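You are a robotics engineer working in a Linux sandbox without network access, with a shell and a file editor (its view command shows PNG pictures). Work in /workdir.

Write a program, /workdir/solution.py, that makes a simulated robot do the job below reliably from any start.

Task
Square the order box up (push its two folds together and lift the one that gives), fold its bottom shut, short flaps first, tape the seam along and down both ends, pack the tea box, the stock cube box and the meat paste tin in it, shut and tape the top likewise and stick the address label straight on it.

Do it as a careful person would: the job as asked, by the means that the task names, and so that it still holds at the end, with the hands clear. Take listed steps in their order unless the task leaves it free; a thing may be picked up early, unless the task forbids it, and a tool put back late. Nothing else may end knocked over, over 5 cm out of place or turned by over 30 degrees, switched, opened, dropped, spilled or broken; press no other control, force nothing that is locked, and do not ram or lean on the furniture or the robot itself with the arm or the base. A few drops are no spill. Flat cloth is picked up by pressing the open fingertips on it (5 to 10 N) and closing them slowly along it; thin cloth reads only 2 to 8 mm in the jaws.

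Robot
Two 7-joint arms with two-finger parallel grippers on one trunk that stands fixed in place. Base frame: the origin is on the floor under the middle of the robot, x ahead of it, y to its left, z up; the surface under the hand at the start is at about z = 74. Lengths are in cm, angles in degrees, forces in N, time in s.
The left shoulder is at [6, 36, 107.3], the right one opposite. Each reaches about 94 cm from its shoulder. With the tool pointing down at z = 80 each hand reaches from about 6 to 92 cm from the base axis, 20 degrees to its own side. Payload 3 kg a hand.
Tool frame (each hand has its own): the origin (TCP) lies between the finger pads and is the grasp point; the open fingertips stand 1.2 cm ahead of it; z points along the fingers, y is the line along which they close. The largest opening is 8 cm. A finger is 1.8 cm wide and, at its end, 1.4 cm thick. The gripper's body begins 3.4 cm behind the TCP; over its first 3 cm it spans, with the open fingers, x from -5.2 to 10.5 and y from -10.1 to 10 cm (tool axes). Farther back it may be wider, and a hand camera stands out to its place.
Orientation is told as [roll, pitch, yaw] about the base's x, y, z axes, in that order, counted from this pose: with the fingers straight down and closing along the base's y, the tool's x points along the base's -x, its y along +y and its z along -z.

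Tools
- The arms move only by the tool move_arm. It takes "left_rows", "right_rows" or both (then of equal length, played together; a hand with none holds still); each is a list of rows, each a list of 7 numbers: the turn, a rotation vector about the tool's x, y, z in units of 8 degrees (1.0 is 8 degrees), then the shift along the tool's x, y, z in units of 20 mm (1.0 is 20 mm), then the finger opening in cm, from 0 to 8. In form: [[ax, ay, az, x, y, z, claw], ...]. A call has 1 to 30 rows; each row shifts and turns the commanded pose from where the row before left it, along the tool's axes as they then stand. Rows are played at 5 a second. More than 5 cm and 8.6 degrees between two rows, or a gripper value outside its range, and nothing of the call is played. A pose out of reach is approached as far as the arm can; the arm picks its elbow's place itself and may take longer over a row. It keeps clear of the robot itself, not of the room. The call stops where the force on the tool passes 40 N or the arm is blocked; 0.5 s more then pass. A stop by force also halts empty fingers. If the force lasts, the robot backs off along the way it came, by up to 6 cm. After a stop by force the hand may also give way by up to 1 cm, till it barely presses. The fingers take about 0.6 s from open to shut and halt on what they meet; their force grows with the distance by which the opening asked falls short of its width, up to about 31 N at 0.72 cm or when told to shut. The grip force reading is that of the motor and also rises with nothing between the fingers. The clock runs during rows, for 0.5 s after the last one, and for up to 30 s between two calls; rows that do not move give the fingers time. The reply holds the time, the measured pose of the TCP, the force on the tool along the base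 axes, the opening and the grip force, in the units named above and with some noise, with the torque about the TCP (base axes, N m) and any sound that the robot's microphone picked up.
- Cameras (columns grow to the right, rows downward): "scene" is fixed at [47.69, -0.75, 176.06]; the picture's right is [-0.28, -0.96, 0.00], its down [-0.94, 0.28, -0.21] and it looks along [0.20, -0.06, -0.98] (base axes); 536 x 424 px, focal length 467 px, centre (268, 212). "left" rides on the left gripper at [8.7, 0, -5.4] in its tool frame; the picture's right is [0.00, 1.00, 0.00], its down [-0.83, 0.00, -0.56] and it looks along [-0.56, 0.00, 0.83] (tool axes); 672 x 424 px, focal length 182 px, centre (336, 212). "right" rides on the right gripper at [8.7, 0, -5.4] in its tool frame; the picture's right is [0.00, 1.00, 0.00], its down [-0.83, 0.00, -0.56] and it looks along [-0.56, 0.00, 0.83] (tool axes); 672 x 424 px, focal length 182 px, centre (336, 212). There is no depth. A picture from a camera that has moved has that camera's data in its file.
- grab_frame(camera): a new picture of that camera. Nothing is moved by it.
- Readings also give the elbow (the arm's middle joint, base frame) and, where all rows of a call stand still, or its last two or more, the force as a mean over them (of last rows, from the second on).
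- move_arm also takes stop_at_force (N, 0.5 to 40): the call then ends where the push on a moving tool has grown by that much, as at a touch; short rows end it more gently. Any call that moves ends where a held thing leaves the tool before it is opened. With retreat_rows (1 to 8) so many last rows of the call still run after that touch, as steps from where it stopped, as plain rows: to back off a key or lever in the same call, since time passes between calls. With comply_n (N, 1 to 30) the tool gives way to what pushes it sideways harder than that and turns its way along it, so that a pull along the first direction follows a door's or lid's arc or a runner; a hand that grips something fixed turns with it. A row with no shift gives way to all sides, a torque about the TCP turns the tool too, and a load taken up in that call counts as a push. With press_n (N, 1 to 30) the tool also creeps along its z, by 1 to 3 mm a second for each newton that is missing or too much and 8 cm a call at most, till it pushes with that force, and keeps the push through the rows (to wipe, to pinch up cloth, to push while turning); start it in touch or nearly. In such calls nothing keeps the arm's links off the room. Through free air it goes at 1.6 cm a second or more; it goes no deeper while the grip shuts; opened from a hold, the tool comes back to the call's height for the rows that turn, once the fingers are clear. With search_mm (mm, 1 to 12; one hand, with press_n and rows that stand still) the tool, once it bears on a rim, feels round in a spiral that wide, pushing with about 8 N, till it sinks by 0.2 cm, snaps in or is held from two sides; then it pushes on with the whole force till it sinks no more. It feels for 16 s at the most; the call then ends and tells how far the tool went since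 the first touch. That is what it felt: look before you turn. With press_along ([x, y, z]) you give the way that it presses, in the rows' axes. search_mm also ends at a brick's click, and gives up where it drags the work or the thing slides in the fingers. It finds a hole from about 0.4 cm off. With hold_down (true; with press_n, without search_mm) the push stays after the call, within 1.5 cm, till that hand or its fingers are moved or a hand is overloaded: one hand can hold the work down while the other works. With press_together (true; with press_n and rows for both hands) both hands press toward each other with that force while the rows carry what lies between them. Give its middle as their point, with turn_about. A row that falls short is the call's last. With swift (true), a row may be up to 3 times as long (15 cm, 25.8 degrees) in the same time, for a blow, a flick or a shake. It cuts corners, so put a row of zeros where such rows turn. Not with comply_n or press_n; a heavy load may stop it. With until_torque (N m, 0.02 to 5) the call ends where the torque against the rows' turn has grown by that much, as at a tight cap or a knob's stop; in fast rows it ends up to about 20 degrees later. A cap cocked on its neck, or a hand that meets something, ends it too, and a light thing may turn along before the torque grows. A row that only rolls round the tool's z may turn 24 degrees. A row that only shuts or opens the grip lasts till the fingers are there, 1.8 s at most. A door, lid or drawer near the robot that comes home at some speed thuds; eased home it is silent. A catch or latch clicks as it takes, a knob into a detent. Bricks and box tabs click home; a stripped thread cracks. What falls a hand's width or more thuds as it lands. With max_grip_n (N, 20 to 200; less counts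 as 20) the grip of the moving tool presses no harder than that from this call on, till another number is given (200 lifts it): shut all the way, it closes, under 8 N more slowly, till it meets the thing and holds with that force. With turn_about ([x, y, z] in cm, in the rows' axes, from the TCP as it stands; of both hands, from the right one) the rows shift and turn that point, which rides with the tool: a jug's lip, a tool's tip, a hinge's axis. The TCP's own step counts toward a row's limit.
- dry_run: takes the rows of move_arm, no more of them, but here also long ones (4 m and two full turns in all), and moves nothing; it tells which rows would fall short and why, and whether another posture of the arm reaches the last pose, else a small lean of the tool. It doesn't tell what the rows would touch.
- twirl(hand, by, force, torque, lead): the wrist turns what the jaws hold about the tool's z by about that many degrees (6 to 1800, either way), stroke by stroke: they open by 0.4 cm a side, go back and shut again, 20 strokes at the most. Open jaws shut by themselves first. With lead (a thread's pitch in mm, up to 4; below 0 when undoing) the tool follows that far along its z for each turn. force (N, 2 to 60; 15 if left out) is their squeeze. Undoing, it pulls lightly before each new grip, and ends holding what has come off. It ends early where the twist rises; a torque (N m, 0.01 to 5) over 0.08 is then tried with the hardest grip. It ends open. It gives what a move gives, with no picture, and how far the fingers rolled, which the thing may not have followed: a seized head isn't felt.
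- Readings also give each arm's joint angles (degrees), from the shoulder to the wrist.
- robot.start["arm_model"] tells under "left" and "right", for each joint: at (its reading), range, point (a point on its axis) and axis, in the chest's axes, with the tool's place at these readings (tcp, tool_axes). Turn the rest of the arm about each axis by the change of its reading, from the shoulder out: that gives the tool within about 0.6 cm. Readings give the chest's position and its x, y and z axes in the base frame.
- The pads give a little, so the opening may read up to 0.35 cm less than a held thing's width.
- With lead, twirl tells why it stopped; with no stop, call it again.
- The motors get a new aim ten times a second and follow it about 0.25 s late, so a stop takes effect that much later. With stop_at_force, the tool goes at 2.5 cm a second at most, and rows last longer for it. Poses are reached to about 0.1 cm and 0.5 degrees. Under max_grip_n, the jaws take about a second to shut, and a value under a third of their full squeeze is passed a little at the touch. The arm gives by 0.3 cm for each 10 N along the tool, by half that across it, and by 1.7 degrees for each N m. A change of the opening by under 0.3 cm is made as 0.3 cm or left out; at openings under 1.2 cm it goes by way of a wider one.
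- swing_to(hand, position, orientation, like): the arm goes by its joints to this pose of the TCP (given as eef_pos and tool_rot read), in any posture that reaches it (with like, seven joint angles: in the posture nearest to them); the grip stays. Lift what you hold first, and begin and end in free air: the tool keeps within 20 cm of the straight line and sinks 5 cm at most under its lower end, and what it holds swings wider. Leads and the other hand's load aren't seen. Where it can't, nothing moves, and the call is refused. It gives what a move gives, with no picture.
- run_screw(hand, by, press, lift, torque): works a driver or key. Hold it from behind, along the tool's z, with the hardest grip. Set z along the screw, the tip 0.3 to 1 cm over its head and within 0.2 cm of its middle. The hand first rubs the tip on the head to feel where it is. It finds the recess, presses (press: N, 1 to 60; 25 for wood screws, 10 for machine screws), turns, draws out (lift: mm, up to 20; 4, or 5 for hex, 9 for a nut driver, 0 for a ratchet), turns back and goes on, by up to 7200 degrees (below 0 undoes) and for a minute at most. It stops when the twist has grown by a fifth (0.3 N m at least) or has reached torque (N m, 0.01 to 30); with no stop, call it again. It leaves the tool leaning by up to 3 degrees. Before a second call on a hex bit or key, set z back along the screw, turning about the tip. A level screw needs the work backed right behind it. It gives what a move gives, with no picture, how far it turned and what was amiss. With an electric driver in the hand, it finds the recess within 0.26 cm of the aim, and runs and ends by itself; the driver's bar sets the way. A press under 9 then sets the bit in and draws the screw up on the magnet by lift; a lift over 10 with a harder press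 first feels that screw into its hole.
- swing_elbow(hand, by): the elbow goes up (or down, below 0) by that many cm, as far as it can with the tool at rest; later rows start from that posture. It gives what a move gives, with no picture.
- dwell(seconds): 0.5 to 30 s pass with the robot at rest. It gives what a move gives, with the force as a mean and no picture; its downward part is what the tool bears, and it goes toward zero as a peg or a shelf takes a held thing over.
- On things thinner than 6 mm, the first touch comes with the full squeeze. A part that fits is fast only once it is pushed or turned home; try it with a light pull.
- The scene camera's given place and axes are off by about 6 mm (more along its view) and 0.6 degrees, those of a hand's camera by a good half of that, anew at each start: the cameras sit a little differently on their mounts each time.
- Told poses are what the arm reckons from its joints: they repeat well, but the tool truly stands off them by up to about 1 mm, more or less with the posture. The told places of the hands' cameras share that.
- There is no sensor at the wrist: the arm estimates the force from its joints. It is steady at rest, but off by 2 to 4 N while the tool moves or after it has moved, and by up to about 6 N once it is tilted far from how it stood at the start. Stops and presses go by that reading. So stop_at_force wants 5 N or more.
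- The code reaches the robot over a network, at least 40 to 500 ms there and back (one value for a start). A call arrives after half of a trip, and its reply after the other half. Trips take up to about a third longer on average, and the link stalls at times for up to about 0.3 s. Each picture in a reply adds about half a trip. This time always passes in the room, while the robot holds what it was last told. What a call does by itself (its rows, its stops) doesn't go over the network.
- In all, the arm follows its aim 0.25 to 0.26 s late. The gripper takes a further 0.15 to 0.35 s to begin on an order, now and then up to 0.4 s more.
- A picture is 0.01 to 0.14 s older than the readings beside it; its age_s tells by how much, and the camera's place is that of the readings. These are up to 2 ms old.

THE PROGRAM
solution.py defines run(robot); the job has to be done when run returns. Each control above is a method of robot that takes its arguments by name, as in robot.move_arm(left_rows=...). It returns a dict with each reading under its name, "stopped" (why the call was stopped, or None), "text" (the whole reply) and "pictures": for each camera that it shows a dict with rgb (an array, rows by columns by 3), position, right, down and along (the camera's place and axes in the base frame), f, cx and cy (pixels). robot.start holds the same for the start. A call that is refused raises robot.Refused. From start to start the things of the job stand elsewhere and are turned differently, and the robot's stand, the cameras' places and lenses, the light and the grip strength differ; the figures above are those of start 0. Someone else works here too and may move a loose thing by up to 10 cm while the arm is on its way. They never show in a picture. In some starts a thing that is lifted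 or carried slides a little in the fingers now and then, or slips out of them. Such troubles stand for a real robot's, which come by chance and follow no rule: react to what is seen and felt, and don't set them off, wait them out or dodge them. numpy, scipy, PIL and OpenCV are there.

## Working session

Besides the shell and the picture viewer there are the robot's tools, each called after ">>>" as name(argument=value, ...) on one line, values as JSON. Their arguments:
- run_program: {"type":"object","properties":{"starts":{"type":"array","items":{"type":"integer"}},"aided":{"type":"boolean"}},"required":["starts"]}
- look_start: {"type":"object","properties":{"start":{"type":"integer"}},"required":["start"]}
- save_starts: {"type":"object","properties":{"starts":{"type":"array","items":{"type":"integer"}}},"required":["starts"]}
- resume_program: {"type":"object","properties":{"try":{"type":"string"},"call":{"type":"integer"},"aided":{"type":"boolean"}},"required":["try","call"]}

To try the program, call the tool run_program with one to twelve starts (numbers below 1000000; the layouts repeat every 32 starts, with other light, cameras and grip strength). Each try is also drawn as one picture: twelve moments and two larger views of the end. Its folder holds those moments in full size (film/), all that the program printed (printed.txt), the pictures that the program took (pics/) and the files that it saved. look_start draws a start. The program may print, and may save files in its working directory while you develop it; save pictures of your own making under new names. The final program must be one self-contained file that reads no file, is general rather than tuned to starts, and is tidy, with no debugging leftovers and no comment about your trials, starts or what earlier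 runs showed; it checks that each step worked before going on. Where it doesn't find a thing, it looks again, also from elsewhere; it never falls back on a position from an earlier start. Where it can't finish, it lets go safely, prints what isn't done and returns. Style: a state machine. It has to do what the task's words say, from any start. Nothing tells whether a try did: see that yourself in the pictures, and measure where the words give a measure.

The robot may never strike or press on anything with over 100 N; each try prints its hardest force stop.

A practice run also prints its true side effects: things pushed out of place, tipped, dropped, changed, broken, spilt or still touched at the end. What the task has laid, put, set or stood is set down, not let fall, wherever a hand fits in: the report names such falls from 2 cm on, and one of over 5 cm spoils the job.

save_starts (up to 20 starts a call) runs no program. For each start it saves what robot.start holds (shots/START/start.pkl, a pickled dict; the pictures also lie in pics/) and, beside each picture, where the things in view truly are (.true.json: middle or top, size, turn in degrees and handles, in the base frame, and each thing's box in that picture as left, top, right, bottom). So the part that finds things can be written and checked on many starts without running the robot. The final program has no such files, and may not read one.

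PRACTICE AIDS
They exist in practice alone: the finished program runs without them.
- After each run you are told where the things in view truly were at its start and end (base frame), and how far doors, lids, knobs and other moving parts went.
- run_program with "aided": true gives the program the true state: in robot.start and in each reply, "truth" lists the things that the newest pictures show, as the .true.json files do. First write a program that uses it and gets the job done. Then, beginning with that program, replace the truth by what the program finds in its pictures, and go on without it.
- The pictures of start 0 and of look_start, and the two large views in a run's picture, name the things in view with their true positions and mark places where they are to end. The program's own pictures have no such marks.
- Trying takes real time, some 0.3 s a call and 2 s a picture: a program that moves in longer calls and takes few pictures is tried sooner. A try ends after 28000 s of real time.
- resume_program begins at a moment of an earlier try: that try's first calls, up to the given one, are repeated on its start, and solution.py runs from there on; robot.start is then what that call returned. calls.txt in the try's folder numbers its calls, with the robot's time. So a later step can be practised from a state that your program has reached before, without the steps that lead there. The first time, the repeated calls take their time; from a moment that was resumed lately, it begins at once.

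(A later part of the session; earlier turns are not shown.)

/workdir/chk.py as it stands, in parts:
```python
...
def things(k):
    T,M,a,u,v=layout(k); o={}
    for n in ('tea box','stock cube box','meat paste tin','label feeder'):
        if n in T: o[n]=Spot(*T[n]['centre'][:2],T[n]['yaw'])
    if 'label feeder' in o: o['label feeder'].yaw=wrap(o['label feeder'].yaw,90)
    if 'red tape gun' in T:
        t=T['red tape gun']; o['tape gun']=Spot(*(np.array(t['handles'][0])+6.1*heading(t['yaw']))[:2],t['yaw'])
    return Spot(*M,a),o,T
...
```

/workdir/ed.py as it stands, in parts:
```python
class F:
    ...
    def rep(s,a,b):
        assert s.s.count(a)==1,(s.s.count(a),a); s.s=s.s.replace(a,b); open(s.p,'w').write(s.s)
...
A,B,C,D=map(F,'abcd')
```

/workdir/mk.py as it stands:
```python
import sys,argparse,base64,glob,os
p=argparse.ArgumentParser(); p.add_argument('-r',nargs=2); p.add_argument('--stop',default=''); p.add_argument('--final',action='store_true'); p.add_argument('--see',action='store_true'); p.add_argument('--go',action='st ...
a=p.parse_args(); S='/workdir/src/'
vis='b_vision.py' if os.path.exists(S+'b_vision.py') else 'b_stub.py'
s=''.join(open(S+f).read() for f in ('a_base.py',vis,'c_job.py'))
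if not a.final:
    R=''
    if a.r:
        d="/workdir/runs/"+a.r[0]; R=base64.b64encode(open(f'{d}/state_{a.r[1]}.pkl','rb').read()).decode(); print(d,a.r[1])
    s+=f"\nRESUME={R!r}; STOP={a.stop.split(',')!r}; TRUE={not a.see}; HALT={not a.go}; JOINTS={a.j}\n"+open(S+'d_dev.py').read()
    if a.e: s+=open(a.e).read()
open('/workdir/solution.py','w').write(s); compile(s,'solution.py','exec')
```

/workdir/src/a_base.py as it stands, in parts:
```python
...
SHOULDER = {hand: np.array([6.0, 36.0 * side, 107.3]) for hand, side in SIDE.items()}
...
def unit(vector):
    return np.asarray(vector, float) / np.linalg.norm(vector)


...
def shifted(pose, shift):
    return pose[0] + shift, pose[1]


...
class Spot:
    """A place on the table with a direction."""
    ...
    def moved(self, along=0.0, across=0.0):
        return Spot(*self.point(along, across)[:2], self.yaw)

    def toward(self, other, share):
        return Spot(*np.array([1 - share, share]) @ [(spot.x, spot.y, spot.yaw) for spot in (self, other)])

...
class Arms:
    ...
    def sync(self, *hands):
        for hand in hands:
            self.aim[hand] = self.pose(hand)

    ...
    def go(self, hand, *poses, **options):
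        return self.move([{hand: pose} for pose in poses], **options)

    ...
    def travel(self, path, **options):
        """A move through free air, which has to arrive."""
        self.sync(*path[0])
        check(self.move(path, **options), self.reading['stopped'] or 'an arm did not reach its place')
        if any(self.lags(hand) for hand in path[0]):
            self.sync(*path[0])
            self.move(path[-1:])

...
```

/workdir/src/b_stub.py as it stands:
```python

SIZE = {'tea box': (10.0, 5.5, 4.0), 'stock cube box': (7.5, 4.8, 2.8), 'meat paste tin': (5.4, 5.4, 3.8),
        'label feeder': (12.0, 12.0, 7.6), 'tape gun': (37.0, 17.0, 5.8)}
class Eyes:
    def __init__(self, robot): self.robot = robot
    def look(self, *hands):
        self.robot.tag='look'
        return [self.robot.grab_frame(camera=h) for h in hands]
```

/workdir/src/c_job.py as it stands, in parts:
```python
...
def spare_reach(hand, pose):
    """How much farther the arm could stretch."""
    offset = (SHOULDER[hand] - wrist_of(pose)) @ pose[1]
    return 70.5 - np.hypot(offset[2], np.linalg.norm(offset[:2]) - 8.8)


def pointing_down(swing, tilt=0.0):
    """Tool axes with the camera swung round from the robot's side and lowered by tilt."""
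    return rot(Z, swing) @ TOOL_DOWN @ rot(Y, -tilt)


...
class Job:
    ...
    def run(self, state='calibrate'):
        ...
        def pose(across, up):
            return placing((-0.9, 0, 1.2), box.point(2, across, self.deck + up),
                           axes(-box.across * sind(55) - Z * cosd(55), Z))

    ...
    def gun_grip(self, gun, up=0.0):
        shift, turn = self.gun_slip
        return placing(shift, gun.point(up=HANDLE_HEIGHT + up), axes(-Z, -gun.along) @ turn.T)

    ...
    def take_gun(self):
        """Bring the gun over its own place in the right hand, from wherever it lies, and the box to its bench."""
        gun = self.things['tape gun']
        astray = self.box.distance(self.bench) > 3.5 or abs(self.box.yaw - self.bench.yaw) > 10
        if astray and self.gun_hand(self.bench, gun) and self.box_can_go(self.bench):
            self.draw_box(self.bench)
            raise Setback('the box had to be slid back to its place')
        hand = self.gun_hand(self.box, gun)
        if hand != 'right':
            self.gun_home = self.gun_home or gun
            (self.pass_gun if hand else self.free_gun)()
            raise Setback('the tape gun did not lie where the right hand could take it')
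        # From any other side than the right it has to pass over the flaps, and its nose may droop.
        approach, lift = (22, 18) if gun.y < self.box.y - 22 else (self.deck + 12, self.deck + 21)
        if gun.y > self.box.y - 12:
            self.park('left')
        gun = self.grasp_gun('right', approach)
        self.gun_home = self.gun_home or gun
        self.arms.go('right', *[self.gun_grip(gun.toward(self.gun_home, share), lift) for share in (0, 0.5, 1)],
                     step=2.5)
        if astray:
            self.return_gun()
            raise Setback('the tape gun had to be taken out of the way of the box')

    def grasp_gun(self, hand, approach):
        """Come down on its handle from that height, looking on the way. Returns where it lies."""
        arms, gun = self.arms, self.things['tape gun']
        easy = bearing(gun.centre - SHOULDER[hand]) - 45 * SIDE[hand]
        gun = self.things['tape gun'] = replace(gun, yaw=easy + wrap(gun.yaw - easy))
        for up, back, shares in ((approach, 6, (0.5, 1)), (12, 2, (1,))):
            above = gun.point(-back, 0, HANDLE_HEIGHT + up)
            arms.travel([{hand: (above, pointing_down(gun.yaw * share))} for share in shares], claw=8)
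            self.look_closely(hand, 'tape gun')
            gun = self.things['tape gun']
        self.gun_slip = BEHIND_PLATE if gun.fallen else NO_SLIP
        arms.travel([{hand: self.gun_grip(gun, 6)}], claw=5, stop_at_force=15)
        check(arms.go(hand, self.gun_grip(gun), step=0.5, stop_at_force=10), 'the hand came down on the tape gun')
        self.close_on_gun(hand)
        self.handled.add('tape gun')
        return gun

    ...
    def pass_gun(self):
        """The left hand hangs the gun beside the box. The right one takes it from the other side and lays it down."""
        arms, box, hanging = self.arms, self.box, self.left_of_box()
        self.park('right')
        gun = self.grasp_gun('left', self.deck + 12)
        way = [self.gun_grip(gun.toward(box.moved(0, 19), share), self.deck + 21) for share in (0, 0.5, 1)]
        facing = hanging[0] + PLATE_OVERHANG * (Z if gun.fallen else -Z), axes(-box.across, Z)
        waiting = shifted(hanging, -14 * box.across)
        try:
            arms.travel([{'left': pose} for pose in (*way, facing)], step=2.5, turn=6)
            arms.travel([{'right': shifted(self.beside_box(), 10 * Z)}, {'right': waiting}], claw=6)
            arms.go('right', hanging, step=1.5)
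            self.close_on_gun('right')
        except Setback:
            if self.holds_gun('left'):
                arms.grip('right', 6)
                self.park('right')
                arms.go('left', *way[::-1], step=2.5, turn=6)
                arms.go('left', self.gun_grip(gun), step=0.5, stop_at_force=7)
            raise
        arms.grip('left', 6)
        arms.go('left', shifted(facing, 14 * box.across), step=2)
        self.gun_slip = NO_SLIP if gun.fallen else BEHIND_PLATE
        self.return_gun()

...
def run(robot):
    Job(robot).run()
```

```bash
cd /workdir; sed -n 919,1228p src/c_job.py; cat src/d_dev.py | sed -n 1,170p
```

```text
    def packing_spot(self, bench=None):
        """In line with the right arm, the open box leaves room for its wrist between the flaps."""
        bench = bench or self.bench
        return replace(bench, yaw=bearing(bench.centre - SHOULDER['right']) - 10)

    def turn_upright(self):
        """Clamp the box by its long walls and turn it over, resting it on its end half way."""
        arms, box = self.arms, self.find_box('shut')
        first_hold, last_hold, off_centre = 13.2, 9.0, 3.0
        clamp = Clamp(box.moved(-off_centre), HALF_WIDTH, first_hold, rolls=(-35, -35), gap=2)
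        arms.travel([clamp.but(height=28, gap=5).poses()], claw=4.5)
        check(arms.move([clamp.poses()], step=2), 'a hand met something beside the box')
        unloaded = arms.squeeze(box.across)
        clamp = self.tighten(clamp.but(gap=-0.4), unloaded)
        clamp = self.quarter_turn(clamp, unloaded, self.bench, HALF_LENGTH + off_centre)

        clamp = clamp.but(spot=self.bench.moved(self.deck - first_hold - last_hold), height=HALF_LENGTH + off_centre,
                          rolls=(-90, -90))
        arms.travel([clamp.but(turn=turn).poses() for turn in (75, 0)])
        unloaded = arms.squeeze(box.across)
        clamp = self.tighten(clamp.but(turn=0, gap=-0.4), unloaded)
        self.leave(self.quarter_turn(clamp, unloaded, self.packing_spot().moved(off_centre), last_hold))
        self.box, self.upright = self.packing_spot(), True
        return 'pack'

    def pack(self):
        name = next(name for name in STOWAGE if name not in self.packed)
        self.slide_box(self.packing_spot(), 'open')
        if name not in self.handled or not self.lies_in_box(name):
            self.find_thing(name)
            if self.make_room(name):
                return 'pack'
            self.carry(name, *self.pick(name))
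            check(self.lies_in_box(name), f'the {name} is not in the box')
        self.packed.add(name)
        del self.things[name]
        if len(self.packed) < len(STOWAGE):
            return 'pack'
        self.done.add('pack the goods')
        self.bench = self.choose_bench()
        return 'fold_short_flaps'

    def lies_in_box(self, name):
        box, hand = self.box, STOWAGE[name].hand
        for along, across in ((0, -3 * SIDE[hand]), (-4, -8 * SIDE[hand])):
            self.arms.travel([{hand: (box.point(along, across, 27), pointing_down(box.yaw - 90 * SIDE[hand]))}])
            if see_in_box(*self.cameras.look(hand), name, box):
                return True
        return False

    def grips(self, name, spot, margin=0.4, ignored=(), box=None):
        """The ways to take one of the goods from that spot, the best first, as (swing, pose)."""
        stowage = STOWAGE[name]
        easy = bearing(spot.centre - SHOULDER[stowage.hand]) - 30 * SIDE[stowage.hand]
        ways = []
        for turn in range(0, 360, 20 if stowage.tilt and not spot.fallen else 180):
            swing = easy + wrap(spot.yaw + turn - easy)
            pose = (spot.point(up=stowage.grip_height) + stowage.overhang * heading(swing),
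                    pointing_down(swing, stowage.tilt))
            if abs(swing - easy) < 125 and spare_reach(stowage.hand, pose) > margin + 0.5:
                outline = hand_outline(stowage.hand, pose, min(8, GOODS[name][1] + 2.4))
                room = self.room_by_box(outline, name, *ignored, box=box) - min(self.bumps[name] // 2, 2)
                if room > margin:
                    ways.append((abs(swing - easy) / 100 - min(room, 2), swing, pose))
        return [way[1:] for way in sorted(ways, key=lambda way: way[0])]

    def make_room(self, name):
        """If the hand cannot take the thing or stow it, move the box, or else the thing. Returns whether it did."""
        def can_take(box, margin):
            return self.grips(name, self.things[name], margin, box=box)

        def can_stow(box, margin):
            return spare_reach(STOWAGE[name].hand, self.stowed(name, box)) > margin

        if can_take(self.box, 0.4) and can_stow(self.box, 2):
            return False
        boxes = [box for box in map(self.packing_spot, self.benches())
                 if box.distance(self.box) > 3 and can_stow(box, 4) and self.box_can_go(box)]
        better = [box for box in boxes if can_take(box, 1.2)] or ([] if can_stow(self.box, 2) else boxes)
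        if better:
            self.bench = replace(min(better, key=self.box.distance), yaw=self.bench.yaw)
            return True
        if can_take(self.box, 0.4):
            return False
        for shift in self.drags(name, partial(self.grips, name), self.box):
            if self.touch(name, shift, self.box):
                self.drag(name, shift)
                return True
        apart = self.things[name].distance
        farthest = max(boxes, key=apart, default=self.box)
        check(apart(farthest) > apart(self.box) + 2, f'there is no room to take the {name}')
        self.bench = replace(farthest, yaw=self.bench.yaw)
        return True

    def drags(self, name, can_take, box):
        """The slides that let the hand take the thing, the shortest first; after them those that shove goods."""
        spot = self.things[name]
        corners = np.vstack([footprint(spot.moved(*block[3:]), *block[:2]) for block in blocks_of(name, spot)])
        least, most = min(0, self.table_edge + 6 - corners[:, 0].mean()), max(0, 88 - corners[:, 0].max())
        steps = range(-20, 21, 2)
        shifts = sorted(grid([dx for dx in steps if least <= dx <= most], steps, [0]), key=np.linalg.norm)
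        for (shoved, margin), shift in product(product(((), GOODS), (1.5, 0.7)), shifts[1:]):
            if can_take(replace(spot, x=spot.x + shift[0], y=spot.y + shift[1]), margin, shoved):
                rooms = [self.room_by_box(corners + share * shift, name, *shoved, box=box)
                         for share in np.linspace(0, 1, 6)]
                if min(rooms) > min(rooms[0], 1) - 0.1:
                    yield shift

    def touch(self, name, shift, box, margin=-0.5):
        """How to put the fingertips on top of a thing for that slide, as (hand, opening, pose), or None."""
        spot = self.things[name]
        (length, width, height, *middle), *other_blocks = blocks_of(name, spot)
        lead = 1.2 * unit(shift) + spot.along * (unit(shift) @ spot.along) * (length - width) / 2
        top = spot.point(*middle, height) + lead
        hand = 'left' if top[1] > box.y + 4 else 'right'
        ahead = bearing(top - SHOULDER[hand])

        def leaning(tip, toward, lean, swing):
            return placing(tip, top, rot(heading(toward + 90), -lean) @ pointing_down(toward + swing))

        def room(opening, pose):
            return min(3, *(min(spare_reach(hand, at), self.room_by_box(hand_outline(hand, at, opening), name, box=box))
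                            for at in (pose, shifted(pose, shift / 2), shifted(pose, shift))))

        ways = [(1, leaning((0.9, 0, 1.2), ahead, lean, -SIDE[hand] * turn))
                for lean, turn in product((10, 14), range(-90, 91, 15))]
        # With open jaws, the edge of the far pad reaches farther. The near finger then hangs beside the thing.
        if max(room(*way) for way in ways) < margin:
            lean, back = min(30, np.degrees(np.arcsin((height - 0.5) / 9.4))), 1.5 if other_blocks else 0
            poses = [shifted(leaning((0, -4 * side, 1.2), ahead + turn, lean, 90 * side), -back * heading(ahead + turn))
                     for side, turn in product((SIDE[hand], -SIDE[hand]), (0, -15, 15, -30, 30))]
            beside = other_blocks or blocks_of(name, spot)
            ways = [(8, pose) for pose in poses if clearance(hand_outline(hand, pose, 8), spot, beside) > -0.5]
        best = max(ways, key=lambda way: room(*way), default=None)
        return (hand, *best) if best and room(*best) > margin else None

    def drag(self, name, shift):
        """Slide a thing with the fingertips on its top."""
        arms, spot, touch = self.arms, self.things[name], self.touch(name, shift, self.box)
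        check(touch, f'there is no room to slide the {name}')
        hand, opening, pose = touch
        self.park('left' if hand == 'right' else 'right')
        back = unit((SHOULDER[hand] - pose[0]) * (1, 1, 0))
        above = shifted(pose, (self.deck + 11) * Z + 3 * back)
        arms.travel([{hand: shifted(above, 5 * back)}, {hand: above}], claw=opening)
        arms.raise_elbow(hand)
        self.handled.add(name)
        self.slide(hand, pose, shift, 7 if name in GOODS else 14)
        self.things[name] = replace(spot, x=spot.x + shift[0], y=spot.y + shift[1])

    def holds(self, name):
        """By its width, or by its height if it has fallen on its side."""
        return any(abs(self.arms.width(STOWAGE[name].hand) - size + 0.1) < 0.4 for size in GOODS[name][1:])

    def pick(self, name):
        """Take hold of one of the goods. Returns how, as grips does."""
        arms, hand = self.arms, STOWAGE[name].hand
        ways = self.grips(name, self.things[name])
        check(ways, f'there is no room to take the {name}')
        swing, pose = ways[0]
        arms.travel([{hand: (pose[0] + 26 * Z - 6 * X, pointing_down(swing / 2))}, {hand: shifted(pose, 20 * Z)}])
        arms.raise_elbow(hand)
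        arms.travel([{hand: shifted(pose, 11 * Z)}])
        check(self.look_closely(hand, name), f'the {name} has been moved')
        ways = self.grips(name, self.things[name], margin=-0.3)
        check(ways, f'there is no room to take the {name}')
        swing, pose = min(ways, key=lambda way: np.linalg.norm(turn_between(pose[1], way[1][1])))
        arms.travel([{hand: shifted(pose, 4 * Z)}], claw=min(8, GOODS[name][1] + 2.4))
        if not arms.go(hand, pose, step=0.5, stop_at_force=8):
            self.bumps[name] += 1
            raise Setback(f'the hand met something on its way to the {name}')
        arms.grip(hand, 0, max_grip_n=20)
        self.handled.add(name)
        check(self.holds(name), f'the jaws missed the {name}')
        return swing, pose

    @staticmethod
    def stowed(name, box):
        """The pose that sets the thing on the floor of the box, on the lower edge of the side that it leans to."""
        stowage = STOWAGE[name]
        side, lean = SIDE[stowage.hand], rot(box.across, stowage.lean)
        edge = np.sign(stowage.lean) * GOODS[name][1] / 2 * box.along
        return (box.point(*stowage.place, 2 * BOARD + stowage.spare) + edge
                - lean @ (edge + stowage.overhang * side * box.across - stowage.grip_height * Z),
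                lean @ pointing_down(box.yaw - 90 * side, stowage.tilt))

    def carry(self, name, swing, start):
        """Take the thing over the box and stow it; failing that, put it back."""
        arms, box, stowage = self.arms, self.box, STOWAGE[name]
        hand, goal = stowage.hand, self.stowed(name, box)
        final_swing = box.yaw - 90 * SIDE[hand]
        entry = box.point(0.65 * (goal[0] - box.centre) @ box.along, (goal[0] - box.centre) @ box.across, 25), goal[1]
        midway = np.append((start[0] + entry[0])[:2] / 2, TABLE + 26)
        way = [shifted(start, 8 * Z), shifted(start, (TABLE + 25 - start[0][2]) * Z - 3 * X),
               (midway, pointing_down((swing + final_swing) / 2, stowage.tilt)), entry]
        arms.go(hand, way[0], step=2)
        check(self.holds(name), f'the {name} slipped from the jaws')
        try:
            arms.travel([{hand: pose} for pose in way[1:]], step=3)
            self.stow(name, entry, goal)
        except Setback:
            self.rise(25, hand)
            if self.holds(name):
                arms.go(hand, *way[-2::-1], step=3)
                arms.go(hand, start, step=0.5, stop_at_force=8)
            raise

    def stow(self, name, entry, goal):
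        arms, box, stowage = self.arms, self.box, STOWAGE[name]
        hand = stowage.hand
        check(self.holds(name), f'the {name} slipped from the jaws')
        outward = -np.sign(stowage.lean) * box.along if stowage.lean else box.across
        check(arms.go(hand, shifted(entry, -14 * Z), shifted(goal, 4 * Z), step=0.5, stop_at_force=8),
              f'the {name} met the box on its way in')
        # If it lands on a neighbour, it is tried a little farther out.
        for out in (0.4, 0.8):
            if arms.go(hand, shifted(goal, out * outward + 3 * Z), shifted(goal, out * outward + 1.2 * Z),
                       step=0.3, stop_at_force=6):
                arms.go(hand, shifted(goal, (out - 0.4) * outward), step=0.3, stop_at_force=6)
                break
        check(arms.reading['stopped'] or arms.pose(hand)[0][2] < goal[0][2] + 0.8,
              f'the {name} did not get to the floor of the box')
        arms.grip(hand, arms.width(hand) + 1 + max(stowage.lean, 0) / 12)
        arms.go(hand, shifted(goal, 4 * Z), shifted(entry, -14 * Z), entry, step=1.5)

    # ---- labelling

    def label_spot(self):
        return self.box.moved(0, 4.3)

    @staticmethod
    def at_label(spot, along, up, pitch, ahead):
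        """The jaws lie across the spot's line, and the point that far ahead of the TCP is at the place given."""
        fingers = spot.along * cosd(pitch) - Z * sind(pitch)
        return placing((0, 0, ahead), spot.point(along, 0, up), axes(fingers, spot.across))

    def see_label_in_feeder(self, views):
        return see_label(views, self.things['label feeder'].moved(-3), FEEDER_HEIGHT)

    def take_label(self):
        """Lift the end that stands out of the feeder with one finger, pinch it and peel the label off."""
        arms = self.arms
        self.find_box('shut')
        label = self.seek('label', self.see_label_in_feeder)
        arms.travel([{'left': self.at_label(label, -3.8, 13, 50, 9)}], claw=5)
        label = see_label(self.cameras.look('left'), label, FEEDER_HEIGHT)
        check(label, 'the label is not where it was')
        pose = partial(self.at_label, label)
        check(arms.go('left', pose(-3.8, 7.8, 50, 5), pose(-3.8, 7.8, 50, 1.2), step=0.5, stop_at_force=8),
              'the hand met something at the feeder')
        arms.go('left', pose(-3.1, 8.2, 50, 1.2), pose(-3.1, 9.3, 50, 1.2), step=0.3)
        arms.go('left', pose(-1.9, 7.65, 50, 3.3), step=0.2, claw=2.5)
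        arms.grip('left', 0, max_grip_n=200)
        check(arms.go('left', pose(-1.9, 11, 50, 3.3), step=0.4)
              and arms.go('left', pose(-6, self.deck + 11, 50, 3.3), step=1),
              'the label slipped from the jaws', back_to='smooth_label')
        return 'lay_label'

    def lay_label(self):
        """Lay it down far end first. A right fingertip holds that end while the left finger is drawn off the glue."""
        arms, deck, flap = self.arms, self.deck, self.label_spot()
        pose = partial(self.at_label, flap)

        def holding(across, up):
            return placing((-0.9, -4.7, 1.2), flap.point(4.6, across - 1.5, deck + up), axes(flap.across - Z, Z))

        arms.grip('left', 0, max_grip_n=200)
        arms.travel([{'right': holding(-14, 12)}], claw=8)
        arms.travel([{'left': pose(6.6, deck + 4, 45, 10.9)}], step=3)
        arms.go('left', pose(6.6, deck + 2, 45, 10.9), pose(6.6, deck + 0.8, 45, 10.9), pose(2.2, deck + 1.6, 50, 7.1),
                pose(-1.6, deck + 0.15, 60, 3.3), step=0.4)
        arms.go('right', holding(-5, 2), holding(0, 1.5), step=2)
        unloaded = arms.force('right')
        arms.go('right', holding(0, -0.1), step=0.4)
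        arms.bear_down('right', 10, unloaded)
        arms.grip('left', 2.5)
        arms.go('left', pose(-1.6, deck + 0.15, 60, 7.5), step=0.4)
        arms.go('left', pose(-1.6, deck + 2, 60, 16))
        arms.go('right', holding(0, 1.5), holding(-14, 12), step=2.5)
        return 'smooth_label'

    def find_label_on_box(self):
        """If it is neither there nor in the feeder, it still sticks to the finger."""
        self.find_box('shut')
        views = self.cameras.look(*SIDE)
        label = see_label(views, self.label_spot(), self.deck)
        if not label:
            raise Setback('the label is not on the box',
                          back_to='take_label' if self.see_label_in_feeder(views) else 'lay_label')
        return label

    def smooth_label(self):
        """Rub the label on from its middle outward, by spreading the fingertips on it."""
        arms, label = self.arms, self.find_label_on_box()
        for across in (0.9, -0.9, 2.7, -2.7):
            touch = placing((0, 0, 1.2), label.point(0, across, self.deck), pointing_down(label.yaw - 90))
            arms.travel([{'left': shifted(touch, 1.5 * Z)}])
            arms.grip('left', 0.3)
            unloaded = arms.force('left')
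            arms.go('left', shifted(touch, -0.3 * Z), step=0.4)
            arms.bear_down('left', 12, unloaded)
            arms.grip('left', 8)
            arms.go('left', shifted(touch, 1.5 * Z))
        if abs(self.find_label_on_box().yaw - self.box.yaw) < 10:
            self.done.add('stick the label on')
        return None


def run(robot):
    Job(robot).run()

# ================= development harness =================
import pickle, json, base64, traceback, sys
def astuple(s): return (s.x,s.y,s.yaw)+((1,) if s.fallen else ())
LOG=open('log.txt','w')
def log(*a): print(*a,file=LOG,flush=True)
def r1(v,n=1): return str(np.round(np.asarray(v,float),n).tolist()).replace(', ',',')
class Spy:
    def __init__(s,r,n=0):
        s.r=r; s.start=r.start; s.Refused=r.Refused; s.n=n; s.truth={}; s.npic=0; s.last=None; s.shots=[]; s.note(r.start); s.clock=r.start.get('clock',0); s.tag=''; s.held=s.start['left_wrist_force'][2]>10
    def note(s,o):
        for x in o.get('truth') or []: s.truth[x['name']]=x
    def __getattr__(s,k):
        f=getattr(s.r,k)
        def g(**kw):
            s.n+=1; o=f(**kw); s.note(o)
            if 'left_eef_pos' in o: s.last={a:b for a,b in o.items() if a.endswith(('eef_pos','tool_rot','width'))}
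            s.clock=o.get('clock',s.clock)
            if k=='move_arm':
                t=f"{s.n} t{s.clock:.0f}"
                for h in SIDE:
                    if h+'_rows' in kw: t+=f" {h[0]}{r1(np.array(o[h+'_eef_pos'])-[0,0,74])} F{np.round(o[h+'_wrist_force']).astype(int).tolist()} w{o[h+'_width']:.2f}{' g%.0f'%o[h+'_grasp_force'] if o[h+'_grasp_force']>8 else ''}{r1(o[h+'_tool_rot']) if JOINTS else ''}".replace(', ',',')+(f" q{np.round(o[h+'_joint angles']).astype(int).tolist()}".replace(', ',',') if JOINTS or o['stopped'] and 'changed by' not in o['stopped'] else '')
                if 'left_rows' not in kw and s.held: t+=f" L{np.round(o['left_wrist_force']).astype(int).tolist()}".replace(', ',',')
                if 'left_rows' in kw: s.held=o['left_wrist_force'][2]>10
                ex=[l for l in o['text'].split('\n') if not l.startswith(('left','right','chest','clock','stop'))]
                st=o['stopped'] or ''
                log(t,'TOUCH' if 'changed by as much' in st else st[:200],' | '.join(ex)[:200])
            elif k=='grab_frame':
                p=o['pictures'][kw['camera']]; s.npic+=1
                s.shots.append(dict(n=s.n,cam=kw['camera'],tag=s.tag,truth=o.get('truth'),known=dict(s.truth),last=s.last,**{a:np.array(p[a]) for a in ('position','right','down','along','f','cx','cy')}))
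                pickle.dump(s.shots,open('shots.pkl','wb'))
            elif k in('swing_to','swing_elbow'): log(s.n,'swing',kw['hand'],np.round(o[kw['hand']+'_joint angles']).astype(int).tolist())
            elif k=='dry_run': log(s.n,'dry',o['text'][:150])
            return o
        return g
    def state(s):
        o=''
        for n,t in sorted(s.truth.items()):
            if 'now' in t and abs(t['now'])>1.5 and n not in('order box back wall','order box right wall'): o+=''.join(w[0] for w in n.split()[2:])+f"{t['now']:.0f} "
        t=s.truth.get('order box')
        return o+str(t and (t['centre'],t['yaw'],t['tilt']))
def true_box(T,shape,near):
    t=T['order box']; c=np.array(t['centre'])
    if shape=='flat':
        a=t['yaw']+90; return Spot(*(c-8.5*heading(a+90))[:2],a)
    if shape=='lying':
        a=t['yaw']+90; return Spot(*(c-8.85*cosd(T['order box left wall']['now'])*heading(a+90))[:2],a)
    l,r,k=[np.array(T[f'order box {n} wall']['centre']) for n in ('left','right','back')]
    a=near.yaw+wrap(bearing(l-r)-near.yaw,180)
    return Spot(*((l+r)/2)[:2],a)
def true_thing(T,name):
    if name=='tape gun':
        t=T['red tape gun']; return Spot(*(np.array(t['handles'][0])+6.1*heading(t['yaw']))[:2],t['yaw'])
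    if name=='label':
        t=T['address label']; return Spot(*t['centre'][:2],t['yaw']+90)
    t=T[name]; return Spot(*t['centre'][:2],t['yaw'])
# truth checks
SPY=None; SUP=[]
def _err(v,t,per=360):
    d=v.centre-t.centre; return r1([d@t.along,d@t.across,wrap(v.yaw-t.yaw,per)])
_locate=locate
def locate(*a,**k):
    o=_locate(*a,**k); SUP.append(r1(o[1],2)); return o
def _sup():
    o=''.join(SUP); SUP.clear(); return o
def _tag(views,t):
    for s in SPY.shots[-len(views):]: s['tag']=s['tag'] or t
    pickle.dump(SPY.shots,open('shots.pkl','wb'))
_see_box,_see_thing,_see_label,_see_tape=see_box,see_thing,see_label,see_tape
THINGS=[]
def see_box(views,shapes,yaw,deck):
    if THINGS: log('   things',' '.join(THINGS)); THINGS.clear()
    o=_see_box(views,shapes,yaw,deck); _tag(views,f'box:{shapes[0]}:{int(deck<15)}'); e=''
    try: e='err'+_err(o[1],true_box(SPY.truth,o[0],o[1]),180)+' '+SPY.state()
    except Exception: pass
    log(f'   BOX p{SPY.npic-len(views)}',shapes[0],'->',o and (o[0]+r1(astuple(o[1]))),_sup(),e); return o
def see_thing(views,name,taken,near=None,sure=0.68,anyhow=False):
    o=_see_thing(views,name,taken,near,sure,anyhow); e=''
    try: e='err'+_err(o,true_thing(SPY.truth,name),1 if 'tin' in name else 180)
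    except Exception: pass
    if near and sure==0.68 and sys._getframe(2).f_code.co_name=='see': THINGS.append(f"{name.split()[0]}{_sup()}{e if o else '-'}"+(f' MOVED {o.distance(near):.1f}' if o and o.distance(near)>1.5 else '')); return o
    _tag(views,'thing:'+name)
    t=SPY.truth.get({'tape gun':'red tape gun'}.get(name,name))
    log(f'   THING p{SPY.npic-len(views)}',name,o and r1(astuple(o)),_sup(),e,t and (t['centre'],t['yaw'],t['tilt'])); return o
def see_label(views,near,height):
    o=_see_label(views,near,height); e=''; _tag(views,'label')
    try: e='err'+_err(o,true_thing(SPY.truth,'label'),180)
    except Exception: pass
    t=SPY.truth.get('address label')
    log(f'   LABEL p{SPY.npic-len(views)}',o and r1(astuple(o)),_sup(),e,t and (t['centre'],t['yaw'],t['tilt'])); return o
def see_tape(views,box,deck):
    o=_see_tape(views,box,deck); _tag(views,'tape'); log(f'   TAPE p{SPY.npic-len(views)}',o); return o or TRUE
_see_in_box=see_in_box
def see_in_box(view,name,box):
    o=_see_in_box(view,name,box); _tag([view],'inbox'); t=SPY.truth.get(name); e=''
    if t: d=np.array(t['centre'])-box.centre; e=f"{r1([d@box.along,d@box.across,d[2]])} yaw {wrap(t['yaw']-box.yaw,180):.0f} tilt {t['tilt']}"
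    log(f'   INBOX p{SPY.npic-1}',name,o,e); return o
_see_gun_slip=see_gun_slip
def see_gun_slip(views,pose):
    o=_see_gun_slip(views,pose); _tag(views,'slip'); t=SPY.truth.get('red tape gun'); e=''
    if t:
        c,h=[(np.array(q)-pose[0])@pose[1] for q in (t['centre'],t['handles'][0])]; d=unit((h-c)*(1,0,1)); e=f"true {r1(h*(1,0,1)-6.1*d)} {np.degrees(np.arctan2(-d[2],d[0])):.1f}"
    log(f'   SLIP p{SPY.npic-1}',o and (r1(o[0]),round(np.degrees(np.arctan2(o[1][0,2],o[1][0,0])),1)),_sup(),e); return o
def in_hand(job,hand,name,tag):
    spy=job.arms.robot
    if not spy.truth or not TRUE: return
    job.cameras.look(hand); _tag([0],'held:'+tag); t=spy.truth.get(name); p,R=job.arms.pose(hand)
    if t: log(f'   HELD p{spy.npic-1}',tag,r1((np.array(t['centre'])-p)@R),[r1((np.array(h)-p)@R) for h in t.get('handles',[])],t['yaw'],t['tilt'])
_move=Arms.move
def move(s,path,*a,**k):
    ok=_move(s,path,*a,**k)
    if not ok and not s.reading['stopped']:
        for h in path[-1]:
            miss=np.linalg.norm(s.pose(h)[0]-path[-1][h][0])
            if miss>1:
                t=s.robot.r.dry_run(**{h+'_rows':s.rows(h,[path[-1][h]])})['text']; s.robot.n+=1
                log(f'   SHORT {h} by {miss:.1f} q',np.round(s.reading[h+'_joint angles']).astype(int).tolist(),'elbow',r1(s.reading[h+'_elbow'],0),t[:300].replace('\n',' | '))
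    return ok
Arms.move=move
class DevJob(Job):
    def step(s,state):
        spy=s.arms.robot
        d={k:v for k,v in s.__dict__.items() if k not in('arms','cameras')}
        e=dict(errors=s.cameras.errors)
        blob=plain(dict(state=state,job=d,eyes=e,claw=s.arms.claw,aim=s.arms.aim,reading={k:v for k,v in s.arms.reading.items() if k not in('pictures','truth','arm_model')},truth=spy.truth,n=spy.n))
        pickle.dump(blob,open(f'state_{spy.n}.pkl','wb'))
        log(f'== {state} call {spy.n} t{spy.clock:.0f}')
        if state in STOP and s.started: raise SystemExit
        s.started=True
        try: return super().step(state)
        except Setback as e:
            log('SETBACK',e)
            if HALT: print('SETBACK',state,e); raise SystemExit
            raise
    def hold_edge(s):
        in_hand(s,'right','red tape gun','gun mid'); super().hold_edge()
    def run_tape(s):
        super().run_tape(); in_hand(s,'right','red tape gun','gun done')
    def stow(s,name,entry,goal):
        in_hand(s,STOWAGE[name].hand,name,name); super().stow(name,entry,goal)
    def calibrate(s):
        o=super().calibrate(); pickle.dump(s.cameras.errors,open('errors.pkl','wb')); log('   CAL',s.table_edge,[r1(e,2) for e in s.cameras.errors.values()]); return o
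def plain(x):
    if isinstance(x,Spot): return ('Spot',x.x,x.y,x.yaw,x.fallen)
    if isinstance(x,dict): return {k:plain(v) for k,v in x.items()}
    return x
def unplain(x):
    if isinstance(x,tuple) and len(x) in(4,5) and isinstance(x[0],str) and x[0]=='Spot': return Spot(*x[1:])
    if isinstance(x,dict): return {k:unplain(v) for k,v in x.items()}
    return x
def run(robot):
    B=unplain(pickle.loads(base64.b64decode(RESUME))) if RESUME else None
    if B: B["job"]["bumps"]=Counter(B["job"].get("bumps",{}))
    if B: B["job"]["visits"]=Counter(B["job"].get("visits",{})); B['state']={'label':'take_label'}.get(B['state'],B['state'])
    if B: B["job"]["strips"]=Counter(B["job"].get("strips",{}))
    if B and B["job"].get("blank"): B["job"].setdefault("table_edge",B["job"]["blank"].x-19)
    if B: B["job"].setdefault("handled",{'tape gun'} if B["job"]["gun_home"] else set())
    spy=Spy(robot,B['n'] if B else 0)
    if B: spy.start=B['reading']; spy.truth={**B['truth'],**spy.truth}
    job=DevJob(spy)
    globals()['SPY']=spy
    if B:
        job.__dict__.update(B['job']); job.cameras.__dict__.update(B['eyes']); job.arms.claw=B['claw']; job.arms.aim=B['aim']
    job.started=False
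    try:
        if 'experiment' in globals(): experiment(job,spy)
        else: job.run(*([B['state']] if B else []))
    except SystemExit: pass
    except Exception: print(traceback.format_exc()[-900:])
    log('END',spy.state())
```

```bash
cd /workdir; ls runs/117_start224 | head -30; grep "^==" runs/117_start224/log.txt; sed -n 120,140p runs/116_start224/calls.txt; cat runs/116_start224/printed.txt | head; diff <(python - <<'E'
print(open('/workdir/v/fallback_116.py').read())
E
) <(cat src/a_base.py src/b_vision.py src/c_job.py) | head -5
```

```text
calls.txt
errors.pkl
film
film.png
log.txt
pics
printed.txt
shots.pkl
solution.py
state_0.pkl
state_168.pkl
state_179.pkl
state_18.pkl
state_182.pkl
state_36.pkl
state_51.pkl
state_66.pkl
state_80.pkl
state_99.pkl
== calibrate call 0 t0
== survey call 18 t20
== square call 36 t38
== stand_on_end call 51 t83
== fold_short_flaps call 66 t119
== fold_long_flaps call 80 t155
== tape call 99 t202
== inspect_tape call 168 t373
== tidy_gun call 179 t389
== turn_upright call 182 t390
120 245.8 s move_arm
121 250.1 s move_arm
122 251.6 s move_arm
123 254.9 s move_arm
124 259.4 s move_arm
125 261.1 s move_arm
126 262.8 s move_arm
127 263.9 s move_arm
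128 265.6 s move_arm
129 267.3 s move_arm
130 268.4 s move_arm
131 273.6 s move_arm
132 274.1 s grab_frame
133 274.6 s grab_frame
134 277.6 s move_arm
135 278.0 s grab_frame
136 278.7 s grab_frame
137 281.8 s move_arm
138 282.1 s grab_frame
139 282.8 s grab_frame
140 285.4 s move_arm
tape: stopped in row 5 (right hand): the held thing left the tool; the commanded pose is now the measured one
tape: there is no room to take the tape gun
tape: there is no room to take the tape gun
tape: there is no room to take the tape gun
tape: there is no room to take the tape gun
tape: there is no room to take the tape gun
tape: there is no room to take the tape gun
tape: there is no room to take the tape gun
tape: there is no room to take the tape gun
tape: there is no room to take the tape gun
792a793
> # How the tape gun sits in the jaws, as a shift and a turn: when taken from its upper side, and from the other.
793a795
> BEHIND_PLATE = -PLATE_OVERHANG * X, np.eye(3)
1254a1257,1258
```

```bash
cd /workdir; cat > e.py <<'E'
def experiment(job,spy):
    a=job.arms; a.reading=spy.r.start; a.sync('left','right'); a.claw={'left':8,'right':8}
    job.gun_home=Spot(67.8,-58.1,12.7); job.handled={'tape gun'}; job.things['tape gun']=job.gun_home
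    spy.n=131
    job.run('tape')
E
python mk.py -r 117_start224 99 --go --see -j -e e.py --stop turn_upright; grep -n "tape gun" runs/117_start224/log.txt | head -5
```

```text
/workdir/runs/117_start224 99
19:   THING p20 tape gun [67.9,-58.3,12.7] [0.99,0.98] err[-0.0,0.1,-0.3] ([70.7, -56.0, 76.9], 13.0, 0)
90:   THING p36 tape gun [67.9,-58.3,12.6] [0.99,0.98] err[0.0,0.1,-0.4] ([70.7, -56.0, 76.9], 13.0, 0)
95:   THING p40 tape gun [68.0,-58.1,12.7] [1.0] err[0.1,0.3,-0.3] ([70.7, -56.0, 76.9], 13.0, 0)
97:   THING p41 tape gun [67.8,-58.1,12.7] [0.96] err[-0.1,0.3,-0.3] ([70.7, -56.0, 76.9], 13.0, 0)
159:   THING p44 tape gun [68.0,-58.0,12.6] [0.99,0.98][0.98,0.61] err[-0.1,0.1,-0.4] ([70.9, -55.7, 76.9], 13.0, 0)
```

>>> resume_program(try="116_start224", call=131, aided=true)

```text
start 224: the program ran to its end; ended at 493 s after 121 calls; force stops 0; side effects: none; picture: runs/118_start224/film.png
truly, at the start (base frame, cm): order box middle [66.7, -2.2, 74.2], turned -97.0 degrees; tea box middle [49.4, 14.6, 76.0], turned -91.0 degrees; order box inside top [62.3, -1.6, 82.8], turned -97.0 degrees; stock cube box middle [72.5, -39.1, 75.4], turned 44.0 degrees; meat paste tin middle [61.5, -39.4, 75.9], turned 167.0 degrees; address label middle [55.6, 28.2, 81.5], turned -74.0 degrees; label feeder middle [58.1, 28.9, 77.7], turned -74.0 degrees; order box left bottom flap middle [58.2, 2.5, 74.9], turned to 0.0 degrees (shut 90.0, open 0.0); order box back wall middle [64.5, -19.0, 75.2], turned to 178.0 degrees (shut 90.0, open 0.0); order box front bottom flap middle [57.4, -1.0, 74.2], turned to 0.0 degrees (shut 90.0, open 0.0); order box back bottom flap middle [55.2, -17.8, 75.2], turned to 0.0 degrees (shut 90.0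, open 0.0); red tape gun middle [70.7, -56.0, 76.9], turned 13.0 degrees; order box back top flap middle [73.8, -20.2, 75.2], turned to 0.0 degrees (shut 90.0, open 0.0); order box left wall middle [67.1, 1.3, 74.9], turned to 2.0 degrees (shut 90.0, open 0.0); order box left top flap middle [76.0, 0.2, 74.9], turned to 0.0 degrees (shut 90.0, open 0.0)
truly, at the end (base frame, cm): order box middle [60.2, -17.6, 87.6], turned -12.0 degrees; tea box middle [49.4, 14.6, 76.0], turned -91.0 degrees; order box inside top [62.0, -9.1, 92.1], turned -12.0 degrees; stock cube box middle [72.5, -39.1, 75.4], turned 44.0 degrees; meat paste tin middle [61.5, -39.4, 75.9], turned 167.0 degrees; address label middle [55.6, 28.2, 81.5], turned -74.0 degrees; order box back bottom flap middle [63.9, -3.8, 95.7], turned to 45.7 degrees (shut 90.0, open 0.0); order box back wall middle [64.5, -0.8, 87.6], turned to 92.3 degrees (shut 90.0, open 0.0); order box right bottom flap middle [70.1, -10.7, 91.8], turned to 96.6 degrees (shut 90.0, open 0.0); red tape gun middle [73.0, 9.5, 76.9], turned 169.0 degrees; order box front bottom flap middle [60.9, -14.6, 95.7], turned to 45.9 degrees (shut 90.0, open 0.0); order box left bottom flap middle [54.6, -7.7, 92.0], turned to 94.4 degrees (shut 90.0, open 0.0); order box back top flap middle [64.5, -0.8, 78.3], turned to 0.3 degrees (shut 90.0, open 0.0); order box right top flap middle [74.3, -11.8, 78.7], turned to -0.0 degrees (shut 90.0, open 0.0); tea case middle [101.5, 27.0, 80.5], turned -86.0 degrees; order box left wall middle [50.5, -6.6, 87.6], turned to 87.7 degrees (shut 90.0, open 0.0)
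truly, parts that move: order box left bottom flap turns from 90 (shut) to 0 (open) degrees: 0 at the start, 0 to 158.9 on the way, 94.4 at the end; order box back wall turns from 90 (shut) to 0 (open) degrees: 178 at the start, 47.5 to 178 on the way, 92.3 at the end; order box front bottom flap turns from 90 (shut) to 0 (open) degrees: 0 at the start, -0.2 to 90.5 on the way, 45.9 at the end; order box back bottom flap turns from 90 (shut) to 0 (open) degrees: 0 at the start, 0 to 90.5 on the way, 45.7 at the end; order box back top flap turns from 90 (shut) to 0 (open) degrees: 0 at the start, 0 to 0.7 on the way, 0.3 at the end; order box left wall turns from 90 (shut) to 0 (open) degrees: 2 at the start, 2 to 132.5 on the way, 87.7 at the end; order box left top flap turns from 90 (shut) to 0 (open) degrees: 0 at the start, 0 to 0 on the way, 0 at the end; order box front top flap turns from 90 (shut) to 0 (open) degrees: 0 at the start, 0 to 1.1 on the way, 1.1 at the end
tape: the tape gun did not lie where the right hand could take it
tape: an arm did not reach its place
tape: an arm did not reach its place
tape: an arm did not reach its place
tape: an arm did not reach its place
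tape: an arm did not reach its place
tape: an arm did not reach its place
tape: an arm did not reach its place
tape: an arm did not reach its place
Not done: tape the bottom, pack the goods, fold the top shut, tape the top, stick the label on, put the tape gun back
```

```bash
cd /workdir; head -40 runs/118_start224/log.txt | cut -c1-330
```

```text
== tape call 131 t274
132 t276 l[49.0,12.8,39.0] F[-1,1,-1] w7.99[0.0,-20.0,0.1] q[-8,-26,36,138,9,46,22] r[49.0,-31.2,39.0] F[-1,-1,-2] w7.99[-0.1,-19.9,-0.1] q[-17,-36,22,148,16,47,-5]  
   THING p0 tape gun None [0.0,0.0][0.15,0.08]  ([70.7, -56.0, 76.9], 13.0, 0)
135 t280 l[56.0,24.8,38.1] F[0,0,-3] w7.99[0.3,-12.1,-0.4] q[-16,-16,27,130,6,52,8] r[56.0,-43.2,38.0] F[0,-1,1] w7.99[0.1,-12.2,0.1] q[-25,-16,15,132,8,52,-14]  
   THING p2 tape gun None [0.0,0.0][0.0,0.0]  ([78.6, 9.7, 76.9], 169.0, 0)
138 t284 l[44.2,7.9,43.9] F[-1,0,-1] w7.99[-0.3,-21.6,0.3] q[-6,-34,40,134,12,55,26] r[44.2,-26.2,44.0] F[0,0,-1] w7.99[0.1,-22.1,-0.1] q[-13,-48,24,148,18,56,-1]  
   THING p4 tape gun None [0.0,0.0][0.08,0.16]  ([78.6, 9.7, 76.9], 169.0, 0)
141 t287 l[48.9,12.7,39.0] F[-1,1,-1] w7.99[0.0,-20.3,-0.3] q[-10,-27,38,138,10,46,21] r[49.0,-31.2,39.2] F[-1,0,-1] w7.99[-0.2,-19.9,0.2] q[-17,-36,23,148,16,47,-6]  
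   THING p6 tape gun [82.0,10.8,169.2] [0.92,0.0][0.71,0.0] err[0.1,0.0,0.2] ([78.6, 9.7, 76.9], 169.0, 0)
144 t295 l[49.0,12.8,39.1] F[-2,0,-2] w7.99[-0.1,-19.8,0.2] q[-10,-27,38,138,10,47,22] r[48.9,-31.3,38.8] F[0,0,0] w7.99[0.4,-19.8,0.0] q[-17,-36,22,148,16,47,-6]  
   things tea[0.98,0.96]err[-0.1,0.1,-1.1] stock[0.39,0.85]err[0.1,0.3,-1.0] meat[1.0,1.0]err[0.2,-0.3,0.0] tape[0.9,0.0]err[0.1,-0.0,0.1] label[0.86,0.46]err[0.0,0.4,-89.4]
   BOX p8 long flaps ajar -> long flaps ajar[62.5,-9.1,-13.3] [0.8,0.74][0.32,0.74][0.79,0.45] err[0.2,0.1,-1.0] bbf46 fbf46 lbf94 lw88 rbf97 ([60.2, -17.6, 87.6], -12.0, 90)
147 t301 r[42.0,-57.9,40.2] F[0,0,0] w7.99[-0.2,-0.1,0.2] q[-31,-25,0,134,0,71,-31]  
148 t305 l[70.5,9.7,36.7] F[-3,0,-2] w1.00[9.6,-2.5,-96.8] q[-2,22,29,89,-12,62,-67]  
149 swing left [-2, 22, 29, 89, -12, 62, -67]
150 t308 l[73.2,8.7,11.9] F[-1,0,0] w1.00[9.7,-2.5,-96.7] q[3,44,22,92,-24,38,-60]  
151 t313 l[73.3,8.6,7.0] F[-2,0,1] w1.00[9.7,-2.5,-96.7] q[5,49,20,90,-26,35,-59] TOUCH 
152 t316 l[67.6,8.5,6.9] F[6,-2,15] w0.89[10.2,-2.5,-96.8] q[5,42,20,105,-28,27,-54]  
153 t318 l[67.5,8.7,31.0] F[-1,0,-1] w1.00[9.6,-2.7,-96.8] q[-3,20,30,101,-13,52,-64]  
SETBACK the tape gun did not lie where the right hand could take it
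154 t320 l[67.4,8.6,31.0] F[0,1,-1] w2.48[9.7,-2.6,-96.9] q[-3,20,30,101,-13,52,-64]  
155 t321 r[42.0,-57.9,40.1] F[-1,-1,0] w7.99[-0.4,-0.1,0.2] q[-31,-25,0,134,0,71,-31]  
156 t322 l[67.4,8.7,33.8] F[-4,1,-2] w2.48[9.7,-2.6,-96.9] q[-3,18,31,99,-12,56,-65] r[42.0,-57.9,40.1] F[0,-1,0] w7.99[-0.4,-0.1,0.2] q[-31,-25,0,134,0,71,-31]  
== tape call 156 t322
157 t326 l[49.0,12.7,38.9] F[-1,-1,-1] w7.99[0.0,-20.3,0.1] q[-5,-26,33,138,6,46,24] r[49.0,-31.2,39.0] F[0,-1,-1] w7.99[0.2,-19.7,-0.3] q[-17,-35,22,148,16,47,-5]  
   THING p10 tape gun [76.4,10.7,168.7] [0.89,0.0][0.51,0.0] err[0.2,-0.1,-0.3] ([73.0, 9.5, 76.9], 169.0, 0)
160 t329 l[49.0,12.9,39.1] F[-2,-1,-2] w7.99[-0.2,-19.8,0.2] q[-5,-26,33,138,6,47,24] r[49.0,-31.1,39.0] F[-1,0,-2] w7.99[-0.1,-20.3,0.5] q[-16,-36,22,148,16,46,-6]  
   things tea[0.98,0.98]err[-0.1,0.1,-0.9] stock[0.39,0.88]err[0.1,0.3,-2.4] meat[1.0,1.0]err[0.2,-0.3,-0.0] tape[0.9,0.0]err[0.1,-0.0,-0.3] label[0.86,0.48]err[0.1,0.4,-89.4]
   BOX p12 long flaps ajar -> long flaps ajar[62.5,-9.1,-13.4] [0.79,0.7][0.53,0.44][0.74,0.4] err[0.1,0.1,-1.0] bbf46 fbf46 lbf94 lw88 rbf97 ([60.2, -17.6, 87.6], -12.0, 90)
163 t334 r[41.8,-58.0,40.0] F[1,-1,0] w7.99[0.0,0.0,-0.5] q[-30,-25,-1,134,0,71,-31]  
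164 t338 l[79.5,9.7,34.0] F[1,0,0] w7.99[1.2,-1.0,-88.4] q[12,60,26,26,-22,95,-65]  
   SHORT left by 2.8 q [12, 60, 26, 26, -22, 95, -65] elbow [36.0,26.0,117.0] left hand would fall short: row 1 (row 1: the arm is stretched; short by 2.8 cm and 95.0 degrees; no clear posture reaches the last pose from here; it does with the tool turned by [-6.0, -29.0, 0.0] degrees about the base axes)
SETBACK an arm did not reach its place
166 t340 l[79.5,9.7,34.0] F[1,0,0] w7.99[1.2,-1.0,-88.4] q[12,60,26,26,-22,95,-65]  
167 t341 r[41.8,-58.0,40.0] F[0,-1,0] w7.99[-0.1,0.0,-0.5] q[-30,-25,-1,134,0,71,-30]  
168 t342 l[79.5,9.7,34.0] F[1,0,0] w7.99[1.2,-1.0,-88.4] q[12,60,26,26,-22,95,-65] r[41.8,-58.0,40.0] F[0,-1,0] w7.99[-0.1,0.0,-0.5] q[-30,-25,-1,134,0,71,-30]  
== tape call 168 t342
169 t347 l[49.0,13.0,39.0] F[0,1,-2] w7.99[-0.3,-19.9,0.0] q[-6,-26,34,138,7,46,23] r[48.9,-31.2,39.0] F[0,0,-2] w7.99[0.2,-19.8,-0.1] q[-16,-36,21,148,15,47,-5]  
   THING p14 tape gun [76.4,10.6,168.8] [0.9,0.0][0.77,0.0] err[0.2,-0.1,-0.2] ([73.0, 9.5, 76.9], 169.0, 0)
172 t350 l[49.0,12.9,39.1] F[-1,1,-2] w7.99[0.2,-19.8,-0.2] q[-6,-26,34,138,7,47,24] r[49.0,-31.0,39.0] F[0,0,-1] w7.99[-0.1,-20.2,0.4] q[-16,-36,21,148,15,46,-5]  
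```

```bash
cd /workdir; cat ed.py; python - <<'E'
from ed import *
C.rep('''def pointing_down(swing, tilt=0.0):''','''def within_reach(hand, pose):
    """A pose high over the table, drawn toward the shoulder as far as the arm needs."""
    back = unit((SHOULDER[hand] - pose[0]) * (1, 1, 0))
    return next((nearer for nearer in (shifted(pose, cm * back) for cm in range(15)) if spare_reach(hand, nearer) > 2),
                pose)


def pointing_down(swing, tilt=0.0):''')
C.rep('''            arms.travel([{hand: (above, pointing_down(gun.yaw * share))} for share in shares], claw=8)''',
'''            arms.travel([{hand: within_reach(hand, (above, pointing_down(gun.yaw * share)))} for share in shares],
                        claw=8)''')
C.rep('''        way = [self.gun_grip(gun.toward(box.moved(0, 19), share), self.deck + 21) for share in (0, 0.5, 1)]''',
'''        way = [within_reach('left', self.gun_grip(gun.toward(box.moved(0, 19), share), self.deck + 21))
               for share in (0, 0.5, 1)]''')
C.rep('''        self.arms.go('right', *[self.gun_grip(gun.toward(self.gun_home, share), lift) for share in (0, 0.5, 1)],
                     step=2.5)''','''        self.arms.go('right', *[within_reach('right', self.gun_grip(gun.toward(self.gun_home, share), lift))
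                                for share in (0, 0.5, 1)], step=2.5)''')
E
python mk.py -r 117_start224 99 --go --see -j -e e.py --stop turn_upright
```

```text
class F:
    def __init__(s,n): s.p='/workdir/src/'+{'a':'a_base','b':'b_vision','c':'c_job','d':'d_dev'}[n]+'.py'; s.s=open(s.p).read()
    def rep(s,a,b):
        assert s.s.count(a)==1,(s.s.count(a),a); s.s=s.s.replace(a,b); open(s.p,'w').write(s.s)
    def span(s,a,b,new):
        assert s.s.count(a)==1,(s.s.count(a),a); i=s.s.index(a); j=s.s.index(b,i); s.s=s.s[:i]+new+s.s[j:]; open(s.p,'w').write(s.s)
A,B,C,D=map(F,'abcd')
/workdir/runs/117_start224 99
```

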